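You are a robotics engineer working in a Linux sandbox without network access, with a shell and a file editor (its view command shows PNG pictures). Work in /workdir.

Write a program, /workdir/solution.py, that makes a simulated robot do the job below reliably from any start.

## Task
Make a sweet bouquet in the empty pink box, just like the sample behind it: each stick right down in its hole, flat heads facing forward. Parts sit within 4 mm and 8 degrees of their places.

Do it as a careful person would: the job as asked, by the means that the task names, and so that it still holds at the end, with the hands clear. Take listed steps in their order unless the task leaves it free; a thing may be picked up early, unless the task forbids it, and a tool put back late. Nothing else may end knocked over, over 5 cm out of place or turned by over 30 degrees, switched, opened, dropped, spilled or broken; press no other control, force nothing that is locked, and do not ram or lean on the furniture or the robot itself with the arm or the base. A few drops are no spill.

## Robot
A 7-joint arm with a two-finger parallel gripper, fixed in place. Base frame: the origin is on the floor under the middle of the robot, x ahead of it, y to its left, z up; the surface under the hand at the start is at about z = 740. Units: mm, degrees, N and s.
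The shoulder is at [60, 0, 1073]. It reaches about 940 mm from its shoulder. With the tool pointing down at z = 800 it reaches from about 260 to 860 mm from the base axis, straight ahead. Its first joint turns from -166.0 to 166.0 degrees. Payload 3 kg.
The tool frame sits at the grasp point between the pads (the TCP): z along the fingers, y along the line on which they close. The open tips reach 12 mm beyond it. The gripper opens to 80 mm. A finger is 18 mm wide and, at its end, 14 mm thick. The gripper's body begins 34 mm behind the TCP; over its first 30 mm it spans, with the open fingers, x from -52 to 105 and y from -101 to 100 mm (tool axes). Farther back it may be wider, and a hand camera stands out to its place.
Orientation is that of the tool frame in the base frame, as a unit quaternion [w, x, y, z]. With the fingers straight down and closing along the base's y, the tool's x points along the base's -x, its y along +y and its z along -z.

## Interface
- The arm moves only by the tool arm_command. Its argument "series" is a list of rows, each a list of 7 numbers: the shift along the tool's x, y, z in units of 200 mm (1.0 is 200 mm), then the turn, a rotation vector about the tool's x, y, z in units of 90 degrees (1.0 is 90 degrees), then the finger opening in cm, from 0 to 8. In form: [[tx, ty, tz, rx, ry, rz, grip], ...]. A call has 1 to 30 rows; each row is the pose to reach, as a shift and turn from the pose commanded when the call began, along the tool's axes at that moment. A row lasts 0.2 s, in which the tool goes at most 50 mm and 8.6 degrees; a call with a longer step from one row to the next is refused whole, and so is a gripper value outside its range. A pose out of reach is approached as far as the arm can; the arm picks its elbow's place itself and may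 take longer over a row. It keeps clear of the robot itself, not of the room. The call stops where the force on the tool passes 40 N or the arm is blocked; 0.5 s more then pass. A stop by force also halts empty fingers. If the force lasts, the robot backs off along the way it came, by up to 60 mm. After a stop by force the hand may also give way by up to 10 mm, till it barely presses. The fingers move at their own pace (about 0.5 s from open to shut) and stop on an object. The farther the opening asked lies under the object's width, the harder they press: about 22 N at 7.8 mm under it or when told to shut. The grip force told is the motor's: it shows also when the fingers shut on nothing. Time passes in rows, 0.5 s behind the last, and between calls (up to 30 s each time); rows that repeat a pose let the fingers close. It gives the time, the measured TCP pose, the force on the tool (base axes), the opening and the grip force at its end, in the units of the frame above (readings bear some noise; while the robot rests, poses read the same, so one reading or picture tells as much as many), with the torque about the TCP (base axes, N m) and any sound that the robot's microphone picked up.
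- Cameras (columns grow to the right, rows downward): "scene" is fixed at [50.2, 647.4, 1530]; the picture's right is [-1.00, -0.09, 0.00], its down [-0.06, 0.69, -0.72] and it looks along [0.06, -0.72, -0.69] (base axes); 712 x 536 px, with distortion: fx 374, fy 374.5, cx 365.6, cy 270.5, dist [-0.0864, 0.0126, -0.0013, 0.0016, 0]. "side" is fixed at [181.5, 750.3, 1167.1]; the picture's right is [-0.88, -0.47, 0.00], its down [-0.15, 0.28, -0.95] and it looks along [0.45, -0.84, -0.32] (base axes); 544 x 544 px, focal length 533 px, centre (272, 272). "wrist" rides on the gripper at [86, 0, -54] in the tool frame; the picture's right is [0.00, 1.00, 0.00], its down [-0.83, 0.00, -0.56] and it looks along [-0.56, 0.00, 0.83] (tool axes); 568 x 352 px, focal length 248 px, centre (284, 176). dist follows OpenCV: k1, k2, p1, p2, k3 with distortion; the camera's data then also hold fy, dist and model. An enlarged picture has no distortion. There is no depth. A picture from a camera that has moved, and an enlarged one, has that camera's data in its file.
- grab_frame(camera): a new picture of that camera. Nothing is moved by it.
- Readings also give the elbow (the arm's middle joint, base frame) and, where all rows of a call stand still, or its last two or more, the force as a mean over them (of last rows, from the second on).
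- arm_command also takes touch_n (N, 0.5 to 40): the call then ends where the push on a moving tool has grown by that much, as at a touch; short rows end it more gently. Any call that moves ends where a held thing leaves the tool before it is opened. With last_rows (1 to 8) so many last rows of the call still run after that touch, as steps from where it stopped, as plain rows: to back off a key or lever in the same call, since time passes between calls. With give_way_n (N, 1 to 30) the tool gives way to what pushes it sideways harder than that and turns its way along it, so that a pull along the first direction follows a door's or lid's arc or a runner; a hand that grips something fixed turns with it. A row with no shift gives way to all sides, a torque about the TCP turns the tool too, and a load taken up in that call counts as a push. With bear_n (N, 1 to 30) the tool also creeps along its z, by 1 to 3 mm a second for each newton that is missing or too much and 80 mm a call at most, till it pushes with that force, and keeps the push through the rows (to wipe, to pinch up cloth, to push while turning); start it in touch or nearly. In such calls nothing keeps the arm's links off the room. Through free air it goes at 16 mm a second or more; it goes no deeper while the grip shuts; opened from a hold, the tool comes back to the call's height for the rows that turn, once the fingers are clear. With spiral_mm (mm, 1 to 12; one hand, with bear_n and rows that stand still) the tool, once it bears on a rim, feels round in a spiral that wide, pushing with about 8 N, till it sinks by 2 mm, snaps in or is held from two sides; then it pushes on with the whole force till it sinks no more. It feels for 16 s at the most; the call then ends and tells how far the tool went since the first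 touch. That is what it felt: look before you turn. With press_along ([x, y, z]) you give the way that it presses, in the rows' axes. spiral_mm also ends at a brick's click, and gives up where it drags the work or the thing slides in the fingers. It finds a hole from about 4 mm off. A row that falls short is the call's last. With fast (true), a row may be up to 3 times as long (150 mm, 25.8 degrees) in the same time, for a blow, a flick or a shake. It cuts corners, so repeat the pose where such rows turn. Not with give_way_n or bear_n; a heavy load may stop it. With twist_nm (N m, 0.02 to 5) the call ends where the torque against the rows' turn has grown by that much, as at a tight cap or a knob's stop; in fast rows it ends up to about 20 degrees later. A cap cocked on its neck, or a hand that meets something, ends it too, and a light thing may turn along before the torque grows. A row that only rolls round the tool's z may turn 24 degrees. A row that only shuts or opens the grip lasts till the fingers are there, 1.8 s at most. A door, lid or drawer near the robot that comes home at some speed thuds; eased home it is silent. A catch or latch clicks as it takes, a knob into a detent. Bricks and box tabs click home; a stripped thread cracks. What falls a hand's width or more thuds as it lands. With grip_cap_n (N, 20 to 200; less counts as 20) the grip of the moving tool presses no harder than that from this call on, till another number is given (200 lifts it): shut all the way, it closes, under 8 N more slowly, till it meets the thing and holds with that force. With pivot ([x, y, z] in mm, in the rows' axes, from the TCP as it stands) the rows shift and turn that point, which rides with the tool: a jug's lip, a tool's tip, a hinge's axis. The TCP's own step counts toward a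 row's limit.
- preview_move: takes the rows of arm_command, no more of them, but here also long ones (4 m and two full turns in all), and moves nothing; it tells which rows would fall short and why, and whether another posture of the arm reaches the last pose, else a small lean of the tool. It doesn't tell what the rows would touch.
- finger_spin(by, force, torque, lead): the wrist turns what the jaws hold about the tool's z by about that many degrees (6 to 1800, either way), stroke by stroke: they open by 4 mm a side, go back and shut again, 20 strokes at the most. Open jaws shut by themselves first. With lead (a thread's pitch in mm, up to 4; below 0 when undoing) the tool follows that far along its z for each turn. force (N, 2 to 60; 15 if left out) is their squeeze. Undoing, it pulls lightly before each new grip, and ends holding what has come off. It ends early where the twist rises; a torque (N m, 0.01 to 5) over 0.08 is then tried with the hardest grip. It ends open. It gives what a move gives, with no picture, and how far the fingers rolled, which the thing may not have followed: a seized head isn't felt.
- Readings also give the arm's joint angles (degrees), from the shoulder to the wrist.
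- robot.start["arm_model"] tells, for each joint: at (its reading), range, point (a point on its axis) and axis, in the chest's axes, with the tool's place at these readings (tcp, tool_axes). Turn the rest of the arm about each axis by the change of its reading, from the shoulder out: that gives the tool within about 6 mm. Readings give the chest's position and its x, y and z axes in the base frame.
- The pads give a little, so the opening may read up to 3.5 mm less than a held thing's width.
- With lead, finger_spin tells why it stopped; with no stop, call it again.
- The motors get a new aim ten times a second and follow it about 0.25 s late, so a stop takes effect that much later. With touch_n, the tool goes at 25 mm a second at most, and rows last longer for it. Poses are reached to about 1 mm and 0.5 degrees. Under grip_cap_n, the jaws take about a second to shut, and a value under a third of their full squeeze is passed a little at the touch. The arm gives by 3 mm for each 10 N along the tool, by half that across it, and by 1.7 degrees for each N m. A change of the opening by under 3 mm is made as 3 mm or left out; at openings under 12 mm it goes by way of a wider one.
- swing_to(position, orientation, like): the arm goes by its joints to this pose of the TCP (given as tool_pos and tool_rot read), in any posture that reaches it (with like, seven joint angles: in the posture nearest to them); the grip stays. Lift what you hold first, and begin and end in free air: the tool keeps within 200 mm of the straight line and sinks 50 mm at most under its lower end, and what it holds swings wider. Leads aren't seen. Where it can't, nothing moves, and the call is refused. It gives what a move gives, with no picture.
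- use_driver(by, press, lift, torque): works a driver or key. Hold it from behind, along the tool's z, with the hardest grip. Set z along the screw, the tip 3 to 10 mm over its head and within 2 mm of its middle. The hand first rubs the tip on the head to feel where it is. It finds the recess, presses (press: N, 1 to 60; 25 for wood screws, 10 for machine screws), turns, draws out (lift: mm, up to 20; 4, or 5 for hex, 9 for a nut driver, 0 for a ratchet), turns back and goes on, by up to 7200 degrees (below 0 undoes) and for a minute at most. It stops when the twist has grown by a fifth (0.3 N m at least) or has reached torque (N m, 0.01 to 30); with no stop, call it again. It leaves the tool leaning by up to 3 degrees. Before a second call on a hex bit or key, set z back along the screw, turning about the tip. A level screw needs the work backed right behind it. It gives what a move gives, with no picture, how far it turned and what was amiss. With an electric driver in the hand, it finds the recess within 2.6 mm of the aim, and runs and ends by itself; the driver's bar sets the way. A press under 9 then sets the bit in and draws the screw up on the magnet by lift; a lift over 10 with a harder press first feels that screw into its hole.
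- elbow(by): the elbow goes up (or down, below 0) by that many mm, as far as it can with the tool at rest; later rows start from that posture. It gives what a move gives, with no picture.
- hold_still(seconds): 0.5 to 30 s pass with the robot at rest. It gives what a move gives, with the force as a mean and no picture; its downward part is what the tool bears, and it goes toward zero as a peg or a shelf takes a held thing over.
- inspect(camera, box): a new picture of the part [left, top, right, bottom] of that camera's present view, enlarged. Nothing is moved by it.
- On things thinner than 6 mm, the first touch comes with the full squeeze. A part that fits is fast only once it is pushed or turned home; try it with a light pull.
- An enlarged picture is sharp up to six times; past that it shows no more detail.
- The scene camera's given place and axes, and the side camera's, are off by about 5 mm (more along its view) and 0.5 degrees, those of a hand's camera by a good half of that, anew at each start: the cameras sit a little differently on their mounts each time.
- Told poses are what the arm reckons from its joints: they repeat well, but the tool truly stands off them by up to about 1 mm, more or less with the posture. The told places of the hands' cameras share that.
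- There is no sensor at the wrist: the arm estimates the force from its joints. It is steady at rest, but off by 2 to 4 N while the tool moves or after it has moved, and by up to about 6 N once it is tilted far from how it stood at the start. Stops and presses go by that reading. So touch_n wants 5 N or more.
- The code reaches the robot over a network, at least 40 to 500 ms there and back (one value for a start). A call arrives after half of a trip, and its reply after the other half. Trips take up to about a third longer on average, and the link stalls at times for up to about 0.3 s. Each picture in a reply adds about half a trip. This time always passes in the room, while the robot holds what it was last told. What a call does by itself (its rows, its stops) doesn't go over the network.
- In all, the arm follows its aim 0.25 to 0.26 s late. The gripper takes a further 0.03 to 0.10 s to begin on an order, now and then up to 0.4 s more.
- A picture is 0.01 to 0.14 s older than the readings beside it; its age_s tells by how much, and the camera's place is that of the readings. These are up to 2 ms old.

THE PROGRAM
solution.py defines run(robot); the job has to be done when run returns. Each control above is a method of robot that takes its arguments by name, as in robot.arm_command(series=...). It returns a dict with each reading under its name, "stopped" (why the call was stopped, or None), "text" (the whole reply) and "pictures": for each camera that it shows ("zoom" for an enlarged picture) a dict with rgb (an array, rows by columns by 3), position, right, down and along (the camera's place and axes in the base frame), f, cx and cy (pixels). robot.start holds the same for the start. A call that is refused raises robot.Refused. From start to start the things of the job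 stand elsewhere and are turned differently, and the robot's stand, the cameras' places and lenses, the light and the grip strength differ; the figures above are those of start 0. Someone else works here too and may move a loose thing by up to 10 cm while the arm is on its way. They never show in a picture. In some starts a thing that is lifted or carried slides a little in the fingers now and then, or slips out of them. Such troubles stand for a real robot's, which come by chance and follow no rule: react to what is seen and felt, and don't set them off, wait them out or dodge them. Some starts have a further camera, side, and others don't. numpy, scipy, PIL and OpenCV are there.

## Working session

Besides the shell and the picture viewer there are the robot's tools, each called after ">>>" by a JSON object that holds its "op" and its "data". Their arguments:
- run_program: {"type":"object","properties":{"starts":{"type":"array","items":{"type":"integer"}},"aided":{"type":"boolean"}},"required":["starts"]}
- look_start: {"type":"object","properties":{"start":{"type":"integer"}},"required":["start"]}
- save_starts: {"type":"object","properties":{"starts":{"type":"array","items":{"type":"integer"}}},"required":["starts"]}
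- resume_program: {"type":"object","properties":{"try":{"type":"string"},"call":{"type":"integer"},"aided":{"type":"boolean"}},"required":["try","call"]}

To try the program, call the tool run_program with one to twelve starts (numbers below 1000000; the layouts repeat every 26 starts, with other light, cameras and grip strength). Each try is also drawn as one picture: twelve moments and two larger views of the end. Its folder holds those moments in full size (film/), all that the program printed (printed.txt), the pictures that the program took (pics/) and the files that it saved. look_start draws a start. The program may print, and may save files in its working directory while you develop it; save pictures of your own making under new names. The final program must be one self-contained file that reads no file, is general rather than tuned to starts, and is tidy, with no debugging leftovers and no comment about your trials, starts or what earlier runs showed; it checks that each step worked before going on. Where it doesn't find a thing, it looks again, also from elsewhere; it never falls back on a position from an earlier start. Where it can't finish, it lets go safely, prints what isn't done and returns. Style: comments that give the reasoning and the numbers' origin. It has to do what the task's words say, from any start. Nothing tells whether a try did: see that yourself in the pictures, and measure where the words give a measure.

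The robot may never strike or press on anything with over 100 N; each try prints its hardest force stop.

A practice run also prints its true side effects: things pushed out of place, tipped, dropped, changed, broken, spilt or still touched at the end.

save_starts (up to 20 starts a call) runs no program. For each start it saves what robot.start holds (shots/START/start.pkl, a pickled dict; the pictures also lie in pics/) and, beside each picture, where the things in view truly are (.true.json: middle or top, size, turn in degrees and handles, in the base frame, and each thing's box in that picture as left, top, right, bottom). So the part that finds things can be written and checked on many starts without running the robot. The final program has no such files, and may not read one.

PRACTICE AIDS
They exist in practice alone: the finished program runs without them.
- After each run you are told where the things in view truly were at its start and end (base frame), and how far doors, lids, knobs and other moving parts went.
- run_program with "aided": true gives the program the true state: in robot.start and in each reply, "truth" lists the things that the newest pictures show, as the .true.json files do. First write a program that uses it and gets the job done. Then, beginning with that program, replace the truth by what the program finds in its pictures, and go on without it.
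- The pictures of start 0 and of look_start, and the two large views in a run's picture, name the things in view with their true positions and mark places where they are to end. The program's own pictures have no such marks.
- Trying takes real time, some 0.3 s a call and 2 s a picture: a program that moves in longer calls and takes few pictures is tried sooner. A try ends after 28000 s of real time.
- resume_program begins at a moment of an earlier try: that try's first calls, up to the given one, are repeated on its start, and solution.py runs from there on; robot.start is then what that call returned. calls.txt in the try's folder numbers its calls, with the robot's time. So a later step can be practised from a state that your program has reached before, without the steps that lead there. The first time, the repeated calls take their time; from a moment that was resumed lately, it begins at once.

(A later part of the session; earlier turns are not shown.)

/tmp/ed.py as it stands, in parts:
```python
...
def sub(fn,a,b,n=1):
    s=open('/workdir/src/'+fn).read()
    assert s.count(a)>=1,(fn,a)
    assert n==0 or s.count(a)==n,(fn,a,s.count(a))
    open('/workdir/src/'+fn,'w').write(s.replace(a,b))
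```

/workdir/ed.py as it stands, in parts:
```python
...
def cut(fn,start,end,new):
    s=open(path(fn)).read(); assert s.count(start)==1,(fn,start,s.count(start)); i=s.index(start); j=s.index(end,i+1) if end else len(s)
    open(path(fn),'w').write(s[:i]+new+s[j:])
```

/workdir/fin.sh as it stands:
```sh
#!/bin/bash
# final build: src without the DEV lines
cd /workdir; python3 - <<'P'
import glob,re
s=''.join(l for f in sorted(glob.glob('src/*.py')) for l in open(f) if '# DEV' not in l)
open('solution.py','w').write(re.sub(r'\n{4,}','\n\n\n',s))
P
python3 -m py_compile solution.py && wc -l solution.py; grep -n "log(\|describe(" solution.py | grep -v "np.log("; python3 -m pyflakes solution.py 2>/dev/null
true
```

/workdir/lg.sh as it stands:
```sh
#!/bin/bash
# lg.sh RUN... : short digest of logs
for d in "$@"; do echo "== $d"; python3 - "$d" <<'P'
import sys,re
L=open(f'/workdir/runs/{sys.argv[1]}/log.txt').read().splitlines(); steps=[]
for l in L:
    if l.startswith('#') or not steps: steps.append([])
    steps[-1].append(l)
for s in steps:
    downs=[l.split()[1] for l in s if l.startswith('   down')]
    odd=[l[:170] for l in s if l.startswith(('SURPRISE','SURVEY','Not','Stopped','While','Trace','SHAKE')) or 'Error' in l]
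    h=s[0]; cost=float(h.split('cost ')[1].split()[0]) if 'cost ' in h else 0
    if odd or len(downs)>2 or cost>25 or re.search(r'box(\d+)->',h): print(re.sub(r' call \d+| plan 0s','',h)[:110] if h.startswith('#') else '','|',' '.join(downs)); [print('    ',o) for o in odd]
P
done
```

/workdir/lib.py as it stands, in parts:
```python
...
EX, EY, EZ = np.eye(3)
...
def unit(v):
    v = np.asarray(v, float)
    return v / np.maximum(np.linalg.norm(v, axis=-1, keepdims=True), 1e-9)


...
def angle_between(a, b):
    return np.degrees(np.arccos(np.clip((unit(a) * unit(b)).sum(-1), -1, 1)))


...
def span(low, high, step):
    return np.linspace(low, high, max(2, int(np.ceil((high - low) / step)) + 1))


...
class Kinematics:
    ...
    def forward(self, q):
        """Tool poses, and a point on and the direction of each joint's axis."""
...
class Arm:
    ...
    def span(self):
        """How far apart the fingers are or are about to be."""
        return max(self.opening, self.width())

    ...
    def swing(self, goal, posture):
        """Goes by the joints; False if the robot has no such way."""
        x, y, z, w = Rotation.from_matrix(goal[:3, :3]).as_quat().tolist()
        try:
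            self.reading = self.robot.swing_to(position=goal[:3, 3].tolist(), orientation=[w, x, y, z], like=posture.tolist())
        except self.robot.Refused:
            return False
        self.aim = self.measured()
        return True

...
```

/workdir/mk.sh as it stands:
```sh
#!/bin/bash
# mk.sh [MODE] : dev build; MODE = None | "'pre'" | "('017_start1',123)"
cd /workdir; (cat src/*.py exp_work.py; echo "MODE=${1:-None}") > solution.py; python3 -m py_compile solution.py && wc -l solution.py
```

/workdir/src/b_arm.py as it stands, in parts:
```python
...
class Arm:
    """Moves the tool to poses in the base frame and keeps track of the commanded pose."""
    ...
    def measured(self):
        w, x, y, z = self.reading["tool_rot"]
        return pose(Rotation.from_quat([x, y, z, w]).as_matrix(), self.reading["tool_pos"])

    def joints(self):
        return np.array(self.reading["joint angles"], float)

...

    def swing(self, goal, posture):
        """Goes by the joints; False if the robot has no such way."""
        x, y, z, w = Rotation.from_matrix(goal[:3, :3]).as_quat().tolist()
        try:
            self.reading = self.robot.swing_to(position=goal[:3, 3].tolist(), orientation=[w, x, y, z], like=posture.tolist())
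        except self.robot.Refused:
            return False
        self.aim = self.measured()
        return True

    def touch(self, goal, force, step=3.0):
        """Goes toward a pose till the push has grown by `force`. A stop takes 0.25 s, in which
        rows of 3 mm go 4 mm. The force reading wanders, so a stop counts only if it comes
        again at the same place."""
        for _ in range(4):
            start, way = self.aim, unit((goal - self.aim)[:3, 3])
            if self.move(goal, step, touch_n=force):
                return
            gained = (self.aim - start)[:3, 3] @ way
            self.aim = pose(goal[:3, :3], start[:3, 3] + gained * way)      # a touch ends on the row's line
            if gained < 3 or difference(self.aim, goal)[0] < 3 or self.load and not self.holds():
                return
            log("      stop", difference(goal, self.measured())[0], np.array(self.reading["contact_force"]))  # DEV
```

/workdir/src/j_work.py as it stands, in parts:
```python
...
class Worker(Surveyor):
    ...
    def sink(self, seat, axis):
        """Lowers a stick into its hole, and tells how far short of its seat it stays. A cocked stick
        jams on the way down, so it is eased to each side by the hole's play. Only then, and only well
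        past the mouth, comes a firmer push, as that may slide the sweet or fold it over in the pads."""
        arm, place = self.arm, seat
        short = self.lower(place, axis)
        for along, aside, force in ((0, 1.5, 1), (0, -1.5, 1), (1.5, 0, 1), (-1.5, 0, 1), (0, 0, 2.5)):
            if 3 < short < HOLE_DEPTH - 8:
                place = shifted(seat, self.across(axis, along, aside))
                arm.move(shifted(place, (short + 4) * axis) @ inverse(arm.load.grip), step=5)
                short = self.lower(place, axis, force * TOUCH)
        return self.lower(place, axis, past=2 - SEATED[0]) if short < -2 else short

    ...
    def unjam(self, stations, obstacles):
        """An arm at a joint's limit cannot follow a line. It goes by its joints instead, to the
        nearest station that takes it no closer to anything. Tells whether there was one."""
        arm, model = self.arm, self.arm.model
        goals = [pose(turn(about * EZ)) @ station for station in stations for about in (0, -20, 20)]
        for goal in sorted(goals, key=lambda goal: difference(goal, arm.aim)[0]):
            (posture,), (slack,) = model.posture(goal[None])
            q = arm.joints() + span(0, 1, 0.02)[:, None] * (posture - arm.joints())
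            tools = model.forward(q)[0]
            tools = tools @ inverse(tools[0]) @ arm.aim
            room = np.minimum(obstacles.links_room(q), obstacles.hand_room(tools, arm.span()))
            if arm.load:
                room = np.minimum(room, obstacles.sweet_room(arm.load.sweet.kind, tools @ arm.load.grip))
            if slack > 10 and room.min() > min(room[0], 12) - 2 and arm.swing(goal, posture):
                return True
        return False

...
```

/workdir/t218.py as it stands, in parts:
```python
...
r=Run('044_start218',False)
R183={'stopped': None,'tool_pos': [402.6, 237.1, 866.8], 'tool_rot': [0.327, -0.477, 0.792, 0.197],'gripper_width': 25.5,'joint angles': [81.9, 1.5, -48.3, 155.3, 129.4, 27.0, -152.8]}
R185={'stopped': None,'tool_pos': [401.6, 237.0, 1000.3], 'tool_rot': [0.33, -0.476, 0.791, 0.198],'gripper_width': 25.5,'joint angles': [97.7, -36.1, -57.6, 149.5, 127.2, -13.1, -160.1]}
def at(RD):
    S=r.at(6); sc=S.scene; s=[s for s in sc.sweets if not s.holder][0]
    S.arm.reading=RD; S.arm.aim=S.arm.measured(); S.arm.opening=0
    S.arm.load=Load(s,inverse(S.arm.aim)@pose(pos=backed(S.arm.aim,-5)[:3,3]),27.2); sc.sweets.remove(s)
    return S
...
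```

>>> {"op": "resume_program", "data": {"try": "043_start218", "call": 185, "aided": true}}

```text
start 218: the program ran to its end; ended at 493 s after 5 calls; force stops 0; side effects: sb ball11 is still touched; picture: runs/055_start218/film.png
truly, at the start (base frame, mm): bouquet box middle [563.0, -26.0, 762.0], turned -137.0 degrees; ball lollipop middle [518.0, 308.0, 785.0], turned -88.0 degrees; ball lollipop middle [524.0, 160.0, 785.0], turned -88.0 degrees; swirl lollipop middle [579.0, 309.0, 806.0], turned -88.0 degrees; bow pick middle [582.0, 236.0, 774.0], turned -88.0 degrees; swirl lollipop middle [586.0, 162.0, 806.0], turned -88.0 degrees; toffee pick middle [640.0, 311.0, 831.0], turned -88.0 degrees; star pick middle [643.0, 237.0, 828.0], turned -88.0 degrees; toffee pick middle [645.0, 165.0, 831.0], turned -88.0 degrees; ball lollipop middle [542.0, -208.0, 785.0], turned -90.0 degrees; ball lollipop middle [542.0, -282.0, 785.0], turned -90.0 degrees; ball lollipop middle [504.0, -407.0, 753.0], turned 5.0 degrees; swirl lollipop middle [588.0, -185.0, 800.0], turned -63.0 degrees; swirl lollipop middle [606.0, -356.0, 806.0], turned -90.0 degrees; star pick middle [666.0, -209.0, 828.0], turned -90.0 degrees; toffee pick middle [665.0, -356.0, 831.0], turned -90.0 degrees
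truly, at the end (base frame, mm): bouquet box middle [563.0, -26.0, 762.0], turned -137.0 degrees; ball lollipop middle [523.0, -42.0, 793.0], turned 99.0 degrees; ball lollipop middle [495.0, -68.0, 792.0], turned 36.0 degrees; swirl lollipop middle [578.0, 309.0, 806.0], turned -88.0 degrees; bow pick middle [583.0, 236.0, 774.0], turned -88.0 degrees; swirl lollipop middle [586.0, 162.0, 806.0], turned -88.0 degrees; toffee pick middle [640.0, 311.0, 831.0], turned -88.0 degrees; star pick middle [643.0, 237.0, 828.0], turned -88.0 degrees; toffee pick middle [645.0, 165.0, 831.0], turned -88.0 degrees; ball lollipop middle [552.0, -15.0, 794.0], turned 72.0 degrees; ball lollipop middle [610.0, 39.0, 792.0], turned 49.0 degrees; ball lollipop middle [404.0, 241.0, 971.0], turned 167.0 degrees; swirl lollipop middle [604.0, -282.0, 806.0], turned 90.0 degrees; star pick middle [666.0, -209.0, 828.0], turned -90.0 degrees; toffee pick middle [665.0, -356.0, 831.0], turned -90.0 degrees; purple ball lollipop middle [520.0, 234.0, 785.0], turned -88.0 degrees
30.546530941034565 62.076526711005606 [  97.7  -36.1  -57.6  149.5  127.2  -13.1 -160.1]
420 1080 0 [[ 35.2 -32.2  -0.  148.7  -0.   63.5   4.7]] [25.3] it found no way there; nothing moved
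420 1080 0.5 [[ 35.2 -32.2  -0.  148.7  -0.   63.5 -11.1]] [25.3] it found no way there; nothing moved
420 1080 1 [[ 35.2 -32.2  -0.  148.7  -0.   63.5 -26.8]] [25.3] it found no way there; nothing moved
550 1150 0 [[ 34.  -11.   -0.  119.2  -0.   71.7   3.5]] [54.8] it found no way there; nothing moved
550 1150 1 [[ 34.  -11.   -0.  119.2  -0.   71.7 -28.1]] [54.8] it found no way there; nothing moved
```

```bash
cd /workdir && python3 - <<'P'
from t218 import *
S=at(R185); M=S.arm.model
def dev(a,b):
    a,b=np.array(a),np.array(b); q=a+span(0,1,0.02)[:,None]*(b-a); T=M.forward(q)[0]; p=T[:,:3,3]
    d=unit(p[-1]-p[0]); t=np.clip((p-p[0])@d,0,np.linalg.norm(p[-1]-p[0])); off=np.linalg.norm(p-p[0]-t[:,None]*d,axis=1)
    print('off',off.max().round(),'sink',(min(p[0,2],p[-1,2])-p[:,2].min()).round(),'lean',angle_between(T[:,:3,2],-EZ).max().round(),'rmin',np.hypot(p[:,0],p[:,1]).min().round())
dev(R185['joint angles'],[35.2,-32.2,0,148.7,0,63.5,4.7])
dev(R185['joint angles'],[34,-11,0,119.2,0,71.7,3.5])
dev([88.6,-40.9,-55.8,151.9,140.8,-15.2,-179.4],[32,-32.8,0,149.2,0,63.3,4.5])
D=pickle.load(open('/workdir/runs/053_start218/states.pkl','rb'))
prev=R183['joint angles']
for n,k,r_ in D['calls']:
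    if n=='swing_to': print(prev,r_['joint angles']); dev(prev,r_['joint angles'])
    prev=r_.get('joint angles') or prev
print(M.low,M.high)
P
grep -n "def find_way" -A48 src/g_room.py
```

```text
off 146.0 sink 0.0 lean 66.0 rmin 420.0
off 104.0 sink 0.0 lean 69.0 rmin 466.0
off 143.0 sink 0.0 lean 69.0 rmin 420.0
[81.9, 1.5, -48.3, 155.3, 129.4, 27.0, -152.8] [35.9, -11.0, 0.3, 158.1, 115.8, 20.0, -136.2]
off 10.0 sink 0.0 lean 46.0 rmin 464.0
[35.9, -2.0, -33.2, 133.8, -24.1, 43.1, 66.5] [0.0, -10.2, -0.6, 128.9, -0.2, 61.1, -0.1]
off 6.0 sink 0.0 lean 17.0 rmin 550.0
[-164.  -99. -164.    6. -164.  -33. -209.] [164.  99. 164. 174. 164. 179. 119.]
124:def find_way(arm, obstacles, start, goal, opening, load=None, wary=True):
125-    """The shortest clear way from pose to pose, over a station above each end. Gives the
126-    poses to go to, one after the other, or None. A wary way is for a slow arm: it may stay
127-    narrow for as long as the hand does not turn."""
128-    def rooms(tools):
129-        room = np.minimum(obstacles.arm_room(tools)[0], obstacles.hand_room(tools, opening))
130-        return np.minimum(room, obstacles.sweet_room(load.sweet.kind, tools @ load.grip)) if load else room
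131-
132-    ends = np.array([start, goal])
133-    first, last = arm.model.posture(ends)[0]
134-    first = arm.joints() if np.array_equal(start, arm.aim) else first
135-    at_ends = np.minimum(rooms(ends) - 1, NEED)
136-
137-    def asked(tools):
138-        """The room asked for grows to 12 mm away from the ends, where the arm goes faster."""
139-        moved = np.linalg.norm(carry(tools, 100 * np.eye(3))[:, None] - carry(ends, 100 * np.eye(3)), axis=-1).max(-1)
140-        unturned = np.abs(tools[:, None, :3, :3] - ends[:, :3, :3]).max((2, 3)) < 0.01
141-        return np.minimum((at_ends + np.where(unturned & wary, 0.015, 0.12) * moved).min(1), 12)
142-
143-    checked = {}
144-
145-    def leg_clear(a, b):
146-        key = a.tobytes() + b.tobytes()
147-        if key not in checked:
148-            tools = arm.path(a, b, step=10, degrees=3.5)
149-            checked[key] = (rooms(tools) >= asked(tools)).all()
150-        return checked[key]
151-
152-    def arm_follows(legs):
153-        """With the elbow as it will wander. Up to 70 degrees of that can be taken back."""
154-        tools = np.concatenate([arm.path(a, b, step=20, degrees=6) for a, b in legs])
155-        q = arm.model.track(first, tools)
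156-        return (q is not None and np.abs(q[-1] - last).max() < max(70, np.abs(q[0] - arm.model.posture(tools[:1])[0]).max())
157-                and (obstacles.links_room(q) >= np.minimum(asked(tools), obstacles.links_room(q[:1])) - 10).all())
158-
159-    def length(legs):
160-        return sum(np.linalg.norm((b - a)[:3, 3]) + 30 + 3 * obstacles.brink(b) * bool(load) for a, b in legs)
161-
162-    outs, ins = ([tools[0], *tools[1:][(rooms(tools) >= asked(tools))[1:]]]
163-                 for tools in (stations_above(end, load) for end in ends))
164-    ways = sorted(([(a, b) for a, b in ((start, out), (out, into), (into, goal)) if np.any(a != b)]
165-                   for out in outs for into in ins), key=length)
166-    free = (legs for legs in ways if all(leg_clear(*leg) for leg in legs[:1] + legs[:0:-1]))
167-    return next(([b for _, b in legs] for legs in itertools.islice(free, 12) if not legs or arm_follows(legs)), None)
168-
169-
170-def backdrops(obstacles, tool, load):
171-    """Poses near the given one and turned like it, from which the camera sees the held stick
172-    against bare wood; the nearest first."""
```

```bash
cd /workdir && python3 - <<'P'
from ed import *
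cut('b_arm.py','    def swing(self, goal, posture):','    def touch(self','''    def swing(self, posture):
        """Goes by the joints, in stages of 30 degrees, since the robot may refuse a wide swing.
        Tells whether it got there."""
        stages = np.linspace(self.joints(), posture, 2 + int(np.abs(posture - self.joints()).max() / 30))[1:]
        for tool, q in zip(self.model.forward(stages)[0], stages):
            x, y, z, w = Rotation.from_matrix(tool[:3, :3]).as_quat().tolist()
            try:
                self.reading = self.robot.swing_to(position=tool[:3, 3].tolist(), orientation=[w, x, y, z], like=q.tolist())
            except self.robot.Refused:
                return False
            self.aim = self.measured()
            if self.reading["stopped"]:
                return False
        return True

''')
sub('j_work.py','arm.swing(goal, posture)','arm.swing(posture)')
P
cat src/a_geom.py src/b_arm.py > solution.py; cat >> solution.py <<'P'
def run(robot):
    np.set_printoptions(precision=1, suppress=True)
    class R:
        start=robot.start; Refused=robot.Refused
        def swing_to(self,**k):
            try: r=robot.swing_to(**k)
            except robot.Refused as e: print(np.round(k['like']),e); raise
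            print(np.round(k['like']),np.round(r['joint angles']),r['time'],r['gripper_width']); return r
    arm = Arm(R()); arm.opening = 0
    print(arm.swing(np.array([35.2,-32.2,0,148.7,0,63.5,4.7])))
P
```

```text
(no output)
```

>>> {"op": "resume_program", "data": {"try": "043_start218", "call": 185, "aided": true}}

```text
start 218: the program ran to its end; ended at 502 s after 6 calls; force stops 0; side effects: sb ball11 is still touched; picture: runs/056_start218/film.png
truly, at the start (base frame, mm): bouquet box middle [563.0, -26.0, 762.0], turned -137.0 degrees; ball lollipop middle [518.0, 308.0, 785.0], turned -88.0 degrees; ball lollipop middle [524.0, 160.0, 785.0], turned -88.0 degrees; swirl lollipop middle [579.0, 309.0, 806.0], turned -88.0 degrees; bow pick middle [582.0, 236.0, 774.0], turned -88.0 degrees; swirl lollipop middle [586.0, 162.0, 806.0], turned -88.0 degrees; toffee pick middle [640.0, 311.0, 831.0], turned -88.0 degrees; star pick middle [643.0, 237.0, 828.0], turned -88.0 degrees; toffee pick middle [645.0, 165.0, 831.0], turned -88.0 degrees; ball lollipop middle [542.0, -208.0, 785.0], turned -90.0 degrees; ball lollipop middle [542.0, -282.0, 785.0], turned -90.0 degrees; ball lollipop middle [504.0, -407.0, 753.0], turned 5.0 degrees; swirl lollipop middle [588.0, -185.0, 800.0], turned -63.0 degrees; swirl lollipop middle [606.0, -356.0, 806.0], turned -90.0 degrees; star pick middle [666.0, -209.0, 828.0], turned -90.0 degrees; toffee pick middle [665.0, -356.0, 831.0], turned -90.0 degrees
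truly, at the end (base frame, mm): bouquet box middle [563.0, -26.0, 762.0], turned -137.0 degrees; ball lollipop middle [523.0, -42.0, 793.0], turned 99.0 degrees; ball lollipop middle [495.0, -68.0, 792.0], turned 36.0 degrees; swirl lollipop middle [578.0, 309.0, 806.0], turned -88.0 degrees; bow pick middle [583.0, 236.0, 774.0], turned -88.0 degrees; swirl lollipop middle [586.0, 162.0, 806.0], turned -88.0 degrees; toffee pick middle [640.0, 311.0, 831.0], turned -88.0 degrees; star pick middle [643.0, 237.0, 828.0], turned -88.0 degrees; toffee pick middle [645.0, 165.0, 831.0], turned -88.0 degrees; ball lollipop middle [552.0, -15.0, 794.0], turned 72.0 degrees; ball lollipop middle [610.0, 39.0, 792.0], turned 49.0 degrees; ball lollipop middle [346.0, 204.0, 1057.0], turned 131.0 degrees; star pick middle [666.0, -209.0, 828.0], turned -90.0 degrees; toffee pick middle [665.0, -356.0, 831.0], turned -90.0 degrees; purple ball lollipop middle [520.0, 234.0, 785.0], turned -88.0 degrees; stick rack middle [583.0, 236.0, 758.0], turned -88.0 degrees
[  87.  -35.  -48.  149.  106.   -0. -133.] [  81.  -32.  -43.  151.  102.    4. -127.] 493.1 25.5
[  77.  -35.  -38.  149.   85.   12. -105.] [  76.  -35.  -38.  149.   85.   13. -105.] 494.7 25.5
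[ 66. -34. -29. 149.  64.  25. -78.] [ 65. -34. -28. 149.  64.  26. -78.] 496.4 25.5
[ 56. -34. -19. 149.  42.  38. -50.] [ 55. -34. -19. 149.  43.  38. -51.] 498.0 25.5
[ 46. -33. -10. 149.  21.  51. -23.] [ 46. -33. -10. 149.  21.  51. -22.] 499.7 25.5
[ 35. -32.   0. 149.   0.  64.   5.] [ 35. -32.  -0. 148.  -0.  64.   5.] 501.4 25.5
True
```

```bash
cd /workdir; cp -r src v/src_ctx15a; ./mk.sh; df -h /workdir | tail -1
```

```text
2965 solution.py
/dev/vda        252G  9.7G   72G  12% /
```

>>> {"op": "run_program", "data": {"starts": [297,296,310,293,294,288], "aided": true}}

```text
start 297: the program ran to its end; ended at 2005 s after 873 calls; force stops 0; side effects: none; picture: runs/057_start297/film.png
truly, at the start (base frame, mm): bouquet box middle [550.0, 359.0, 762.0], turned 63.0 degrees; ball lollipop middle [244.0, 581.0, 785.0], turned -44.0 degrees; ball lollipop middle [351.0, 478.0, 785.0], turned -44.0 degrees; swirl lollipop middle [288.0, 625.0, 806.0], turned -44.0 degrees; bow pick middle [341.0, 574.0, 774.0], turned -44.0 degrees; swirl lollipop middle [394.0, 523.0, 806.0], turned -44.0 degrees; toffee pick middle [331.0, 668.0, 831.0], turned -44.0 degrees; star pick middle [384.0, 616.0, 828.0], turned -44.0 degrees; toffee pick middle [491.0, 557.0, 747.0], turned -174.0 degrees; ball lollipop middle [637.0, 201.0, 785.0], turned -45.0 degrees; ball lollipop middle [689.0, 149.0, 785.0], turned -45.0 degrees; ball lollipop middle [662.0, 35.0, 753.0], turned -55.0 degrees; swirl lollipop middle [637.0, 308.0, 746.0], turned 149.0 degrees; swirl lollipop middle [895.0, 162.0, 753.0], turned -46.0 degrees; star pick middle [725.0, 287.0, 828.0], turned -45.0 degrees; toffee pick middle [881.0, 176.0, 747.0], turned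 -175.0 degrees
truly, at the end (base frame, mm): bouquet box middle [550.0, 360.0, 762.0], turned 64.0 degrees; ball lollipop middle [581.0, 389.0, 793.0], turned 101.0 degrees; ball lollipop middle [529.0, 282.0, 792.0], turned 71.0 degrees; swirl lollipop middle [546.0, 389.0, 815.0], turned -117.0 degrees; bow pick middle [594.0, 339.0, 783.0], turned -117.0 degrees; swirl lollipop middle [505.0, 306.0, 813.0], turned -117.0 degrees; toffee pick middle [486.0, 337.0, 839.0], turned -116.0 degrees; star pick middle [467.0, 298.0, 833.0], turned 64.0 degrees; toffee pick middle [510.0, 384.0, 840.0], turned 64.0 degrees; ball lollipop middle [564.0, 354.0, 794.0], turned -115.0 degrees; ball lollipop middle [598.0, 424.0, 792.0], turned -117.0 degrees; ball lollipop middle [546.0, 316.0, 793.0], turned 45.0 degrees; swirl lollipop middle [566.0, 428.0, 813.0], turned 64.0 degrees; swirl lollipop middle [525.0, 345.0, 815.0], turned 64.0 degrees; star pick middle [549.0, 463.0, 833.0], turned -116.0 degrees; toffee pick middle [529.0, 424.0, 839.0], turned 63.0 degrees
t 2075 MB 493 pics 218 steps 42 surprises 5 unfilled [] TRUE worst [3.6 4.  1. ] [] The bouquet is made: 15 sweets stand as in the sample.

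start 296: the program ran to its end; ended at 1044 s after 516 calls; force stops 0; side effects: none; picture: runs/057_start296/film.png
truly, at the start (base frame, mm): bouquet box middle [563.0, -26.0, 762.0], turned -137.0 degrees; ball lollipop middle [518.0, 308.0, 785.0], turned -88.0 degrees; ball lollipop middle [524.0, 160.0, 785.0], turned -88.0 degrees; swirl lollipop middle [578.0, 310.0, 806.0], turned -88.0 degrees; bow pick middle [582.0, 237.0, 774.0], turned -88.0 degrees; swirl lollipop middle [586.0, 163.0, 806.0], turned -88.0 degrees; toffee pick middle [640.0, 311.0, 831.0], turned -88.0 degrees; star pick middle [643.0, 238.0, 828.0], turned -88.0 degrees; toffee pick middle [645.0, 165.0, 831.0], turned -88.0 degrees; ball lollipop middle [542.0, -208.0, 785.0], turned -90.0 degrees; ball lollipop middle [543.0, -282.0, 785.0], turned -90.0 degrees; ball lollipop middle [504.0, -407.0, 753.0], turned 5.0 degrees; swirl lollipop middle [588.0, -185.0, 800.0], turned -63.0 degrees; swirl lollipop middle [606.0, -356.0, 806.0], turned -90.0 degrees; star pick middle [666.0, -209.0, 828.0], turned -90.0 degrees; toffee pick middle [665.0, -356.0, 831.0], turned -90.0 degrees
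truly, at the end (base frame, mm): bouquet box middle [563.0, -26.0, 762.0], turned -137.0 degrees; ball lollipop middle [582.0, 13.0, 793.0], turned 65.0 degrees; ball lollipop middle [495.0, -68.0, 792.0], turned 48.0 degrees; swirl lollipop middle [557.0, -55.0, 815.0], turned 43.0 degrees; bow pick middle [530.0, 9.0, 783.0], turned 43.0 degrees; swirl lollipop middle [524.0, -84.0, 813.0], turned -137.0 degrees; toffee pick middle [594.0, -64.0, 840.0], turned -137.0 degrees; star pick middle [527.0, -123.0, 833.0], turned 43.0 degrees; toffee pick middle [560.0, -94.0, 839.0], turned -137.0 degrees; ball lollipop middle [550.0, -14.0, 794.0], turned 63.0 degrees; ball lollipop middle [610.0, 40.0, 792.0], turned 62.0 degrees; ball lollipop middle [523.0, -41.0, 793.0], turned -27.0 degrees; swirl lollipop middle [624.0, 8.0, 813.0], turned -137.0 degrees; swirl lollipop middle [592.0, -21.0, 815.0], turned 43.0 degrees; star pick middle [663.0, 2.0, 833.0], turned -137.0 degrees; toffee pick middle [632.0, -28.0, 839.0], turned -137.0 degrees
t 989 MB 459 pics 126 steps 23 surprises 1 unfilled [] TRUE worst [3.8 4.  0. ] [] The bouquet is made: 15 sweets stand as in the sample.

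start 310: the program ran to its end; ended at 1848 s after 727 calls; force stops 0; side effects: none; picture: runs/057_start310/film.png
truly, at the start (base frame, mm): bouquet box middle [482.0, 453.0, 762.0], turned -166.0 degrees; ball lollipop middle [193.0, 638.0, 785.0], turned -48.0 degrees; ball lollipop middle [293.0, 529.0, 785.0], turned -48.0 degrees; swirl lollipop middle [238.0, 678.0, 806.0], turned -47.0 degrees; bow pick middle [253.0, 775.0, 748.0], turned 55.0 degrees; swirl lollipop middle [339.0, 571.0, 806.0], turned -48.0 degrees; toffee pick middle [297.0, 806.0, 745.0], turned 88.0 degrees; star pick middle [334.0, 665.0, 828.0], turned -47.0 degrees; toffee pick middle [382.0, 611.0, 831.0], turned -48.0 degrees; ball lollipop middle [550.0, 265.0, 785.0], turned -41.0 degrees; ball lollipop middle [612.0, 147.0, 753.0], turned -81.0 degrees; ball lollipop middle [732.0, 126.0, 753.0], turned -91.0 degrees; swirl lollipop middle [590.0, 311.0, 806.0], turned -41.0 degrees; swirl lollipop middle [749.0, 456.0, 746.0], turned -137.0 degrees; star pick middle [632.0, 357.0, 828.0], turned -41.0 degrees; toffee pick middle [752.0, 197.0, 763.0], turned -68.0 degrees
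truly, at the end (base frame, mm): bouquet box middle [482.0, 454.0, 762.0], turned -166.0 degrees; ball lollipop middle [518.0, 479.0, 793.0], turned -75.0 degrees; ball lollipop middle [555.0, 487.0, 792.0], turned -130.0 degrees; swirl lollipop middle [509.0, 444.0, 815.0], turned -167.0 degrees; bow pick middle [470.0, 500.0, 783.0], turned 13.0 degrees; swirl lollipop middle [420.0, 422.0, 813.0], turned 13.0 degrees; toffee pick middle [446.0, 396.0, 839.0], turned -167.0 degrees; star pick middle [403.0, 386.0, 833.0], turned -167.0 degrees; toffee pick middle [541.0, 419.0, 839.0], turned -166.0 degrees; ball lollipop middle [477.0, 469.0, 794.0], turned 6.0 degrees; ball lollipop middle [402.0, 451.0, 792.0], turned 117.0 degrees; ball lollipop middle [439.0, 461.0, 793.0], turned -128.0 degrees; swirl lollipop middle [552.0, 454.0, 813.0], turned 14.0 degrees; swirl lollipop middle [462.0, 432.0, 815.0], turned -167.0 degrees; star pick middle [583.0, 429.0, 833.0], turned 14.0 degrees; toffee pick middle [490.0, 406.0, 840.0], turned 13.0 degrees
t 1659 MB 534 pics 190 steps 33 surprises 2 unfilled [] TRUE worst [3.7 3.  1. ] [] The bouquet is made: 15 sweets stand as in the sample.

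start 293: the program ran to its end; ended at 1270 s after 592 calls; force stops 0; side effects: none; picture: runs/057_start293/film.png
truly, at the start (base frame, mm): bouquet box middle [433.0, 447.0, 762.0], turned -35.0 degrees; ball lollipop middle [155.0, 665.0, 785.0], turned -43.0 degrees; ball lollipop middle [265.0, 565.0, 785.0], turned -43.0 degrees; swirl lollipop middle [198.0, 710.0, 806.0], turned -43.0 degrees; bow pick middle [252.0, 661.0, 774.0], turned -43.0 degrees; swirl lollipop middle [307.0, 611.0, 806.0], turned -43.0 degrees; toffee pick middle [133.0, 764.0, 747.0], turned 137.0 degrees; star pick middle [294.0, 704.0, 828.0], turned -43.0 degrees; toffee pick middle [380.0, 651.0, 747.0], turned 157.0 degrees; ball lollipop middle [531.0, 307.0, 785.0], turned -45.0 degrees; ball lollipop middle [686.0, 147.0, 753.0], turned -149.0 degrees; ball lollipop middle [600.0, 179.0, 749.0], turned -154.0 degrees; swirl lollipop middle [686.0, 355.0, 800.0], turned -96.0 degrees; swirl lollipop middle [680.0, 247.0, 806.0], turned -45.0 degrees; star pick middle [619.0, 393.0, 828.0], turned -45.0 degrees; toffee pick middle [722.0, 289.0, 831.0], turned -45.0 degrees
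truly, at the end (base frame, mm): bouquet box middle [433.0, 447.0, 762.0], turned -35.0 degrees; ball lollipop middle [391.0, 457.0, 793.0], turned -7.0 degrees; ball lollipop middle [359.0, 478.0, 792.0], turned 177.0 degrees; swirl lollipop middle [462.0, 447.0, 815.0], turned 145.0 degrees; bow pick middle [407.0, 408.0, 783.0], turned 145.0 degrees; swirl lollipop middle [498.0, 422.0, 813.0], turned 145.0 degrees; toffee pick middle [500.0, 458.0, 839.0], turned -35.0 degrees; star pick middle [384.0, 539.0, 833.0], turned -35.0 degrees; toffee pick middle [463.0, 484.0, 840.0], turned -34.0 degrees; ball lollipop middle [424.0, 432.0, 794.0], turned 146.0 degrees; ball lollipop middle [489.0, 390.0, 792.0], turned -163.0 degrees; ball lollipop middle [457.0, 412.0, 793.0], turned 3.0 degrees; swirl lollipop middle [387.0, 499.0, 813.0], turned -35.0 degrees; swirl lollipop middle [422.0, 474.0, 815.0], turned 146.0 degrees; star pick middle [535.0, 433.0, 833.0], turned 145.0 degrees; toffee pick middle [420.0, 514.0, 839.0], turned 145.0 degrees
t 1199 MB 523 pics 147 steps 27 surprises 1 unfilled [] TRUE worst [3.7 4.  1. ] [] The bouquet is made: 15 sweets stand as in the sample.

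start 294: the program ran to its end; ended at 1354 s after 609 calls; force stops 0; side effects: none; picture: runs/057_start294/film.png
truly, at the start (base frame, mm): bouquet box middle [493.0, 525.0, 762.0], turned -133.0 degrees; ball lollipop middle [183.0, 694.0, 785.0], turned -43.0 degrees; ball lollipop middle [293.0, 594.0, 785.0], turned -43.0 degrees; swirl lollipop middle [226.0, 739.0, 806.0], turned -43.0 degrees; bow pick middle [280.0, 690.0, 774.0], turned -43.0 degrees; swirl lollipop middle [362.0, 643.0, 782.0], turned -166.0 degrees; toffee pick middle [268.0, 783.0, 831.0], turned -43.0 degrees; star pick middle [322.0, 733.0, 828.0], turned -43.0 degrees; toffee pick middle [457.0, 680.0, 747.0], turned 138.0 degrees; ball lollipop middle [566.0, 343.0, 785.0], turned -45.0 degrees; ball lollipop middle [744.0, 183.0, 753.0], turned -105.0 degrees; ball lollipop middle [671.0, 238.0, 785.0], turned -45.0 degrees; swirl lollipop middle [630.0, 473.0, 746.0], turned 128.0 degrees; swirl lollipop middle [715.0, 283.0, 806.0], turned -45.0 degrees; star pick middle [654.0, 429.0, 828.0], turned -45.0 degrees; toffee pick middle [757.0, 324.0, 831.0], turned -45.0 degrees
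truly, at the end (base frame, mm): bouquet box middle [493.0, 525.0, 762.0], turned -133.0 degrees; ball lollipop middle [454.0, 507.0, 793.0], turned -98.0 degrees; ball lollipop middle [427.0, 478.0, 792.0], turned -138.0 degrees; swirl lollipop middle [488.0, 496.0, 815.0], turned -133.0 degrees; bow pick middle [458.0, 557.0, 783.0], turned 47.0 degrees; swirl lollipop middle [551.0, 563.0, 813.0], turned 47.0 degrees; toffee pick middle [525.0, 491.0, 840.0], turned -133.0 degrees; star pick middle [591.0, 560.0, 833.0], turned -133.0 degrees; toffee pick middle [494.0, 457.0, 839.0], turned -133.0 degrees; ball lollipop middle [481.0, 534.0, 794.0], turned -39.0 degrees; ball lollipop middle [535.0, 593.0, 792.0], turned 157.0 degrees; ball lollipop middle [508.0, 566.0, 793.0], turned -104.0 degrees; swirl lollipop middle [459.0, 464.0, 813.0], turned 47.0 degrees; swirl lollipop middle [521.0, 532.0, 815.0], turned -133.0 degrees; star pick middle [465.0, 425.0, 833.0], turned -133.0 degrees; toffee pick middle [561.0, 528.0, 839.0], turned -133.0 degrees
t 1239 MB 495 pics 149 steps 28 surprises 2 unfilled [] TRUE worst [3.1 3.  0. ] [] The bouquet is made: 15 sweets stand as in the sample.

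start 288: the program ran to its end; ended at 1402 s after 682 calls; force stops 0; side effects: none; picture: runs/057_start288/film.png
truly, at the start (base frame, mm): bouquet box middle [646.0, 58.0, 762.0], turned 79.0 degrees; ball lollipop middle [523.0, 403.0, 785.0], turned -84.0 degrees; ball lollipop middle [541.0, 256.0, 785.0], turned -84.0 degrees; swirl lollipop middle [667.0, 488.0, 746.0], turned 72.0 degrees; bow pick middle [594.0, 337.0, 774.0], turned -83.0 degrees; swirl lollipop middle [602.0, 263.0, 806.0], turned -84.0 degrees; toffee pick middle [552.0, 322.0, 810.0], turned 117.0 degrees; star pick middle [654.0, 342.0, 828.0], turned -84.0 degrees; toffee pick middle [690.0, 245.0, 747.0], turned 121.0 degrees; ball lollipop middle [542.0, -108.0, 785.0], turned -90.0 degrees; ball lollipop middle [542.0, -182.0, 785.0], turned -90.0 degrees; ball lollipop middle [417.0, -237.0, 749.0], turned -10.0 degrees; swirl lollipop middle [606.0, -108.0, 806.0], turned -90.0 degrees; swirl lollipop middle [606.0, -256.0, 806.0], turned -90.0 degrees; star pick middle [665.0, -109.0, 828.0], turned -90.0 degrees; toffee pick middle [709.0, -354.0, 747.0], turned 127.0 degrees
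truly, at the end (base frame, mm): bouquet box middle [646.0, 58.0, 762.0], turned 79.0 degrees; ball lollipop middle [656.0, 15.0, 793.0], turned -65.0 degrees; ball lollipop middle [648.0, -22.0, 792.0], turned -144.0 degrees; swirl lollipop middle [626.0, 37.0, 815.0], turned 79.0 degrees; bow pick middle [693.0, 50.0, 783.0], turned 79.0 degrees; swirl lollipop middle [643.0, 128.0, 813.0], turned -101.0 degrees; toffee pick middle [591.0, 19.0, 839.0], turned 79.0 degrees; star pick middle [617.0, 158.0, 833.0], turned 79.0 degrees; toffee pick middle [599.0, 70.0, 840.0], turned 79.0 degrees; ball lollipop middle [663.0, 56.0, 794.0], turned 97.0 degrees; ball lollipop middle [675.0, 133.0, 792.0], turned 98.0 degrees; ball lollipop middle [669.0, 95.0, 793.0], turned -177.0 degrees; swirl lollipop middle [619.0, -6.0, 813.0], turned -101.0 degrees; swirl lollipop middle [634.0, 85.0, 815.0], turned -101.0 degrees; star pick middle [583.0, -24.0, 833.0], turned 79.0 degrees; toffee pick middle [609.0, 115.0, 839.0], turned 79.0 degrees
t 1369 MB 528 pics 175 steps 30 surprises 2 unfilled [] TRUE worst [3.6 4.  0. ] [] The bouquet is made: 15 sweets stand as in the sample.
```

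```bash
cd /workdir; ./lg.sh 057_start297 057_start296 057_start310 057_start293 057_start294 057_start288; grep -c "unwind\|unjam" runs/057_*/log.txt; grep -h "unwind\|unjam\|unwound" runs/057_*/log.txt
```

```text
== 057_start297
 | 
     SURVEY None pics 0 32 370 s lacking [] ['blue swirl [657. 342. 746.] q0.81', 'orange toffee [485. 611. 747.] q0.74', 'orange toffee [875. 231. 746.] q0.69', 'yellow ball 
#0 pic 32 plan 7s orange toffee DRAG [  5. -30.] lean 30 cost 80.0 | 
#2 pic 39 plan 6s orange toffee loose->stand 6 long tilt 90 lean 0,90 cost 31.9 | -1.4
#7 pic 59 plan 6s yellow ball loose->stand 2 ball tilt 75 lean 16,75 cost 13.7 | 
     SURPRISE the arm was stopped on its way (stopped in row 8: the held thing left the tool; the commanded pose is now the measured one)
     SURVEY [546.2 134.2 844.5] pics 60 65 21 s lacking [] ['blue swirl [657. 343. 746.] q0.81', 'orange toffee [875. 231. 747.] q0.69', 'pink swirl [864. 187. 760.] q0.46', '
#8 pic 65 plan 13s yellow ball loose->table None stick tilt 135 lean 27,47 cost 39.4 | 1.5
#11 pic 79 plan 8s blue swirl DRAG [45. 78.] lean 0 cost 31.7 | 
#15 pic 94 plan 7s pink swirl loose->stand 0 face tilt 70 lean 14,70 cost 25.6 | 1.0
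#17 pic 102 plan 5s orange toffee DRAG [-138.  116.] lean 20 cost 31.7 | 
#18 pic 105 plan 11s orange toffee loose->stand 5 edge tilt 60 lean 28,60 cost 33.3 | 
     SURPRISE the arm was stopped on its way (stopped in row 9: the held thing left the tool; the commanded pose is now the measured one)
     SURVEY [571.3 415.  968.9] pics 106 111 58 s lacking [] ['blue swirl [702. 419. 746.] q0.72', 'orange toffee [588. 405. 792.] q0.83']
#19 pic 114 plan 6s blue swirl DRAG [-30.  52.] lean 10 cost 43.6 | 
#20 pic 117 plan 6s blue swirl DRAG [15. 13.] lean 10 cost 38.9 | 
#21 pic 120 plan 11s blue swirl loose->table None edge tilt 99 lean 10,10 cost 53.7 | 7.3
#25 pic 135 plan 8s orange toffee loose->table None stick tilt 90 lean 0,0 cost 52.1 | 6.1
#26 pic 138 plan 4s blue swirl loose->stand 3 edge tilt 67 lean 40,67 cost 26.4 | 
     SURPRISE the arm was stopped on its way (stopped in row 27: the held thing left the tool; the commanded pose is now the measured one)
     SURVEY [598.8 100.7 931.4] pics 139 144 30 s lacking [] ['orange toffee [ 37. 523. 747.] q0.88', 'blue swirl [536. 218. 750.] q0.79']
     SURPRISE a yellow ball is not in its place in the box
     SURVEY [550.  359.9 784.5] pics 147 152 24 s lacking [] ['orange toffee [ 39. 521. 747.] q0.88', 'blue swirl [536. 219. 749.] q0.79', 'yellow ball [587. 378. 832.] q0.84'
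#27 pic 152 plan 2s yellow ball loose->box 4 ball tilt 30 lean 38,31 cost 1.3 | 
     SURPRISE a yellow ball is not as it should be
     SURVEY [587.4 378.4 832.1] pics 153 156 12 s lacking [] ['orange toffee [ 39. 521. 747.] q0.88', 'blue swirl [536. 218. 749.] q0.79', 'yellow ball [587. 378. 832.] q0.84'
#29 pic 163 pink swirl box8->box 8 face tilt 0 lean 7,4 cost 0.0 | 0.6
#31 pic 171 blue swirl box9->box 9 face tilt 0 lean 14,12 cost 0.0 | -0.8
#37 pic 198 plan 4s orange toffee loose->stand 0 edge tilt 50 lean 40,50 cost 27.9 | 30.5 30.5 30.5 0.6
#39 pic 214 orange toffee box12->box 12 face tilt 0 lean 4,2 cost 0.0 | -0.2
== 057_start296
 | 
     SURVEY None pics 0 28 299 s lacking [] ['yellow ball [ 507. -430.  755.] q0.68', 'blue swirl [ 588. -185.  841.] q0.61']
#0 pic 28 plan 2s blue swirl loose->stand 4 face tilt 0 lean 2,0 cost 6.0 | 
     SURPRISE a blue swirl slipped in or out of the fingers
     SURVEY [ 606.1 -280.4  846.9] pics 31 34 9 s lacking [] ['yellow ball [ 507. -430.  755.] q0.68']
#9 pic 70 pink swirl box7->box 7 face tilt 0 lean 5,4 cost 0.0 | -0.4
#11 pic 75 plan 2s blue swirl box9->box 9 face tilt 0 lean 14,12 cost 0.0 | -0.4
#13 pic 80 plan 2s pink swirl stand5->stand 4 edge tilt 15 lean 16,15 cost 8.0 | 5.0 7.1 6.2 8.5 -1.0
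#18 pic 103 plan 1s gold star stand1->box 14 face tilt 0 lean 1,17 cost 0.0 | 45.7 -2.8 -2.9
== 057_start310
 | 
     SURVEY None pics 0 36 273 s lacking [] ['pink swirl [722. 485. 746.] q0.81', 'red ball [587. 143. 754.] q0.76', 'orange toffee [802. 216. 751.] q0.79', 'yellow ball [707.
#1 pic 40 plan 3s pink swirl DRAG [-28.  10.] lean 20 cost 32.0 | 
#12 pic 85 blue swirl box9->box 9 face tilt 0 lean 14,12 cost 0.0 | -0.5
#14 pic 90 plan 4s orange toffee loose->stand 6 stick tilt 90 lean 14,90 cost 25.2 | 
     SURPRISE the fingers did not get a orange toffee between them
     SURVEY [802.  216.2 750.7] pics 91 96 14 s lacking [] ['orange toffee [353. 804. 747.] q0.68', 'pink bow [240. 784. 750.] q0.43', 'orange toffee [801. 214. 747.] q0.85']
#16 pic 103 plan 5s orange toffee DRAG [-113.   41.] lean 40 cost 89.8 | 
#17 pic 106 plan 13s orange toffee loose->stand 7 long tilt 90 lean 20,90 cost 30.0 | -1.8
#27 pic 152 plan 4s pink bow loose->table None edge tilt 90 lean 6,0 cost 30.1 | 
     SURPRISE a pink bow is not as it should be
     SURVEY [239.7 784.1 750. ] pics 153 173 128 s lacking [] ['pink bow [225. 791. 748.] q0.55']
#28 pic 176 plan 9s pink bow loose->table None long tilt 90 lean 10,10 cost 37.2 | 7.2
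#29 pic 179 plan 10s pink bow loose->stand 8 edge tilt 70 lean 20,70 cost 32.6 | 1.1
== 057_start293
 | 
     SURVEY None pics 0 34 230 s lacking [] ['red ball [673. 170. 754.] q0.76', 'yellow ball [590. 203. 754.] q0.71', 'orange toffee [401. 702. 748.] q0.74', 'orange toffee [1
#6 pic 62 plan 6s red ball loose->stand 8 ball tilt 90 lean 2,90 cost 14.4 | 27.7 26.2 30.4 24.5
     SURPRISE a red ball did not go into its hole
     SURVEY [155.7 665.9 811.1] pics 67 70 30 s lacking [] ['yellow ball [590. 203. 754.] q0.71', 'orange toffee [171. 806. 748.] q0.61']
#9 pic 75 plan 7s yellow ball loose->table None ball tilt 73 lean 16,20 cost 32.5 | 6.5
#13 pic 93 pink swirl box7->box 7 face tilt 0 lean 6,4 cost 0.0 | -0.5
== 057_start294
 | 
     SURVEY None pics 0 31 182 s lacking [] ['blue swirl [352. 682. 783.] q0.85', 'red ball [719. 190. 754.] q0.81', 'blue swirl [661. 496. 747.] q0.81', 'orange toffee [493. 
#4 pic 47 plan 7s red ball loose->table None ball tilt 90 lean 3,0 cost 18.5 | 
     SURPRISE the arm was stopped on its way (stopped in row 22: the held thing left the tool; the commanded pose is now the measured one)
     SURVEY [134.7 548.1 844.2] pics 48 53 16 s lacking [] ['blue swirl [353. 682. 783.] q0.85', 'blue swirl [662. 497. 747.] q0.81', 'orange toffee [493. 721. 748.] q0.87', '
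#7 pic 64 plan 15s orange toffee loose->table None edge tilt 110 lean 20,20 cost 34.0 | 7.1
#9 pic 71 pink swirl box7->box 7 face tilt 0 lean 7,4 cost 0.0 | -0.4
#13 pic 84 plan 5s blue swirl stand0->box 9 face tilt 0 lean 2,12 cost 0.0 | 8.9 8.9 8.9 8.9 9.2 8.9
#14 pic 88 blue swirl box9->box 9 face tilt 0 lean 13,12 cost 0.0 | -0.6
#15 pic 89 plan 10s blue swirl loose->table None stick tilt 90 lean 0,0 cost 35.9 | 6.6
#17 pic 96 plan 1s blue swirl stand8->box 6 face tilt 15 lean 14,3 cost 0.5 | 
     SURPRISE a blue swirl did not come up (stopped in row 6: the held thing left the tool; the commanded pose is now the measured one)
     SURVEY [374.2 685.7 846.5] pics 97 100 12 s lacking [] ['orange toffee [-21. 700. 748.] q0.91']
== 057_start288
 | 
     SURVEY None pics 0 35 278 s lacking [] ['pink swirl [705. 477. 745.] q0.90', 'yellow ball [ 411. -261.  753.] q0.74', 'orange toffee [601. 348. 808.] q0.68', 'orange toff
#1 pic 39 plan 8s orange toffee loose->table None edge tilt 90 lean 0,0 cost 34.2 | 7.3
#3 pic 46 plan 1s red ball stand1->box 5 ball tilt 15 lean 15,1 cost 0.5 | 
     SURPRISE a red ball slipped in or out of the fingers
     SURVEY [677.7 138.9 817.6] pics 49 52 8 s lacking [] ['pink swirl [704. 476. 745.] q0.90', 'yellow ball [ 411. -261.  753.] q0.74', 'orange toffee [602. 347. 808.] q0.68'
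#9 pic 75 blue swirl box6->box 6 face tilt 0 lean 13,12 cost 0.0 | 0.1
#11 pic 80 pink swirl box8->box 8 face tilt 0 lean 6,4 cost 0.0 | -0.9
#18 pic 108 plan 2s pink bow stand4->box 0 edge tilt 15 lean 15,15 cost 3.7 | 24.6 24.8 30.3 24.9
     SURPRISE a pink bow did not go into its hole
     SURVEY [693.1  50.7 800.1] pics 113 133 119 s lacking [] ['orange toffee [ 753. -319.  746.] q0.69', 'orange toffee [459. 581. 746.] q0.48']
#23 pic 150 plan 4s orange toffee loose->stand 0 edge tilt 75 lean 15,75 cost 27.6 | 1.1
#25 pic 160 orange toffee box13->box 13 face tilt 0 lean 11,9 cost 0.0 | -0.3
runs/057_start288/log.txt:0
runs/057_start293/log.txt:1
runs/057_start294/log.txt:0
runs/057_start296/log.txt:1
runs/057_start297/log.txt:1
runs/057_start310/log.txt:0
   unwind [  78.    21.7   14.9  122.9 -130.7   68.6  -30.4]
   unwound [ 76.   -1.8   7.2 119.3   0.3  62.3   6. ] [ 123.8  536.  1079.5] None
   unwind [ 33.  -11.  -50.8 130.2  18.9  66.3  15.8]
   unwound [ -9.5  -9.8  -1.1 128.4  -0.2  61.6  -1.1] [ 542.9  -90.9 1079.8] None
   unwind [ 43.4   1.2 -35.9 131.8  28.1  39.3 -34.2]
   unwound [ 10.8 -10.   -0.1 128.6   0.   61.3   1.1] [ 542.8   91.2 1079.7] None
```

```bash
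cd /workdir && python3 - <<'P'
from ed import *
sub('j_work.py','((0, 1.5, 1), (0, -1.5, 1), (1.5, 0, 1), (-1.5, 0, 1), (0, 0, 2.5))','((-1.5, 0, 1), (1.5, 0, 1), (0, -1.5, 1), (0, 1.5, 1), (0, 0, 2.5))')
P
./mk.sh
```

```text
2965 solution.py
```

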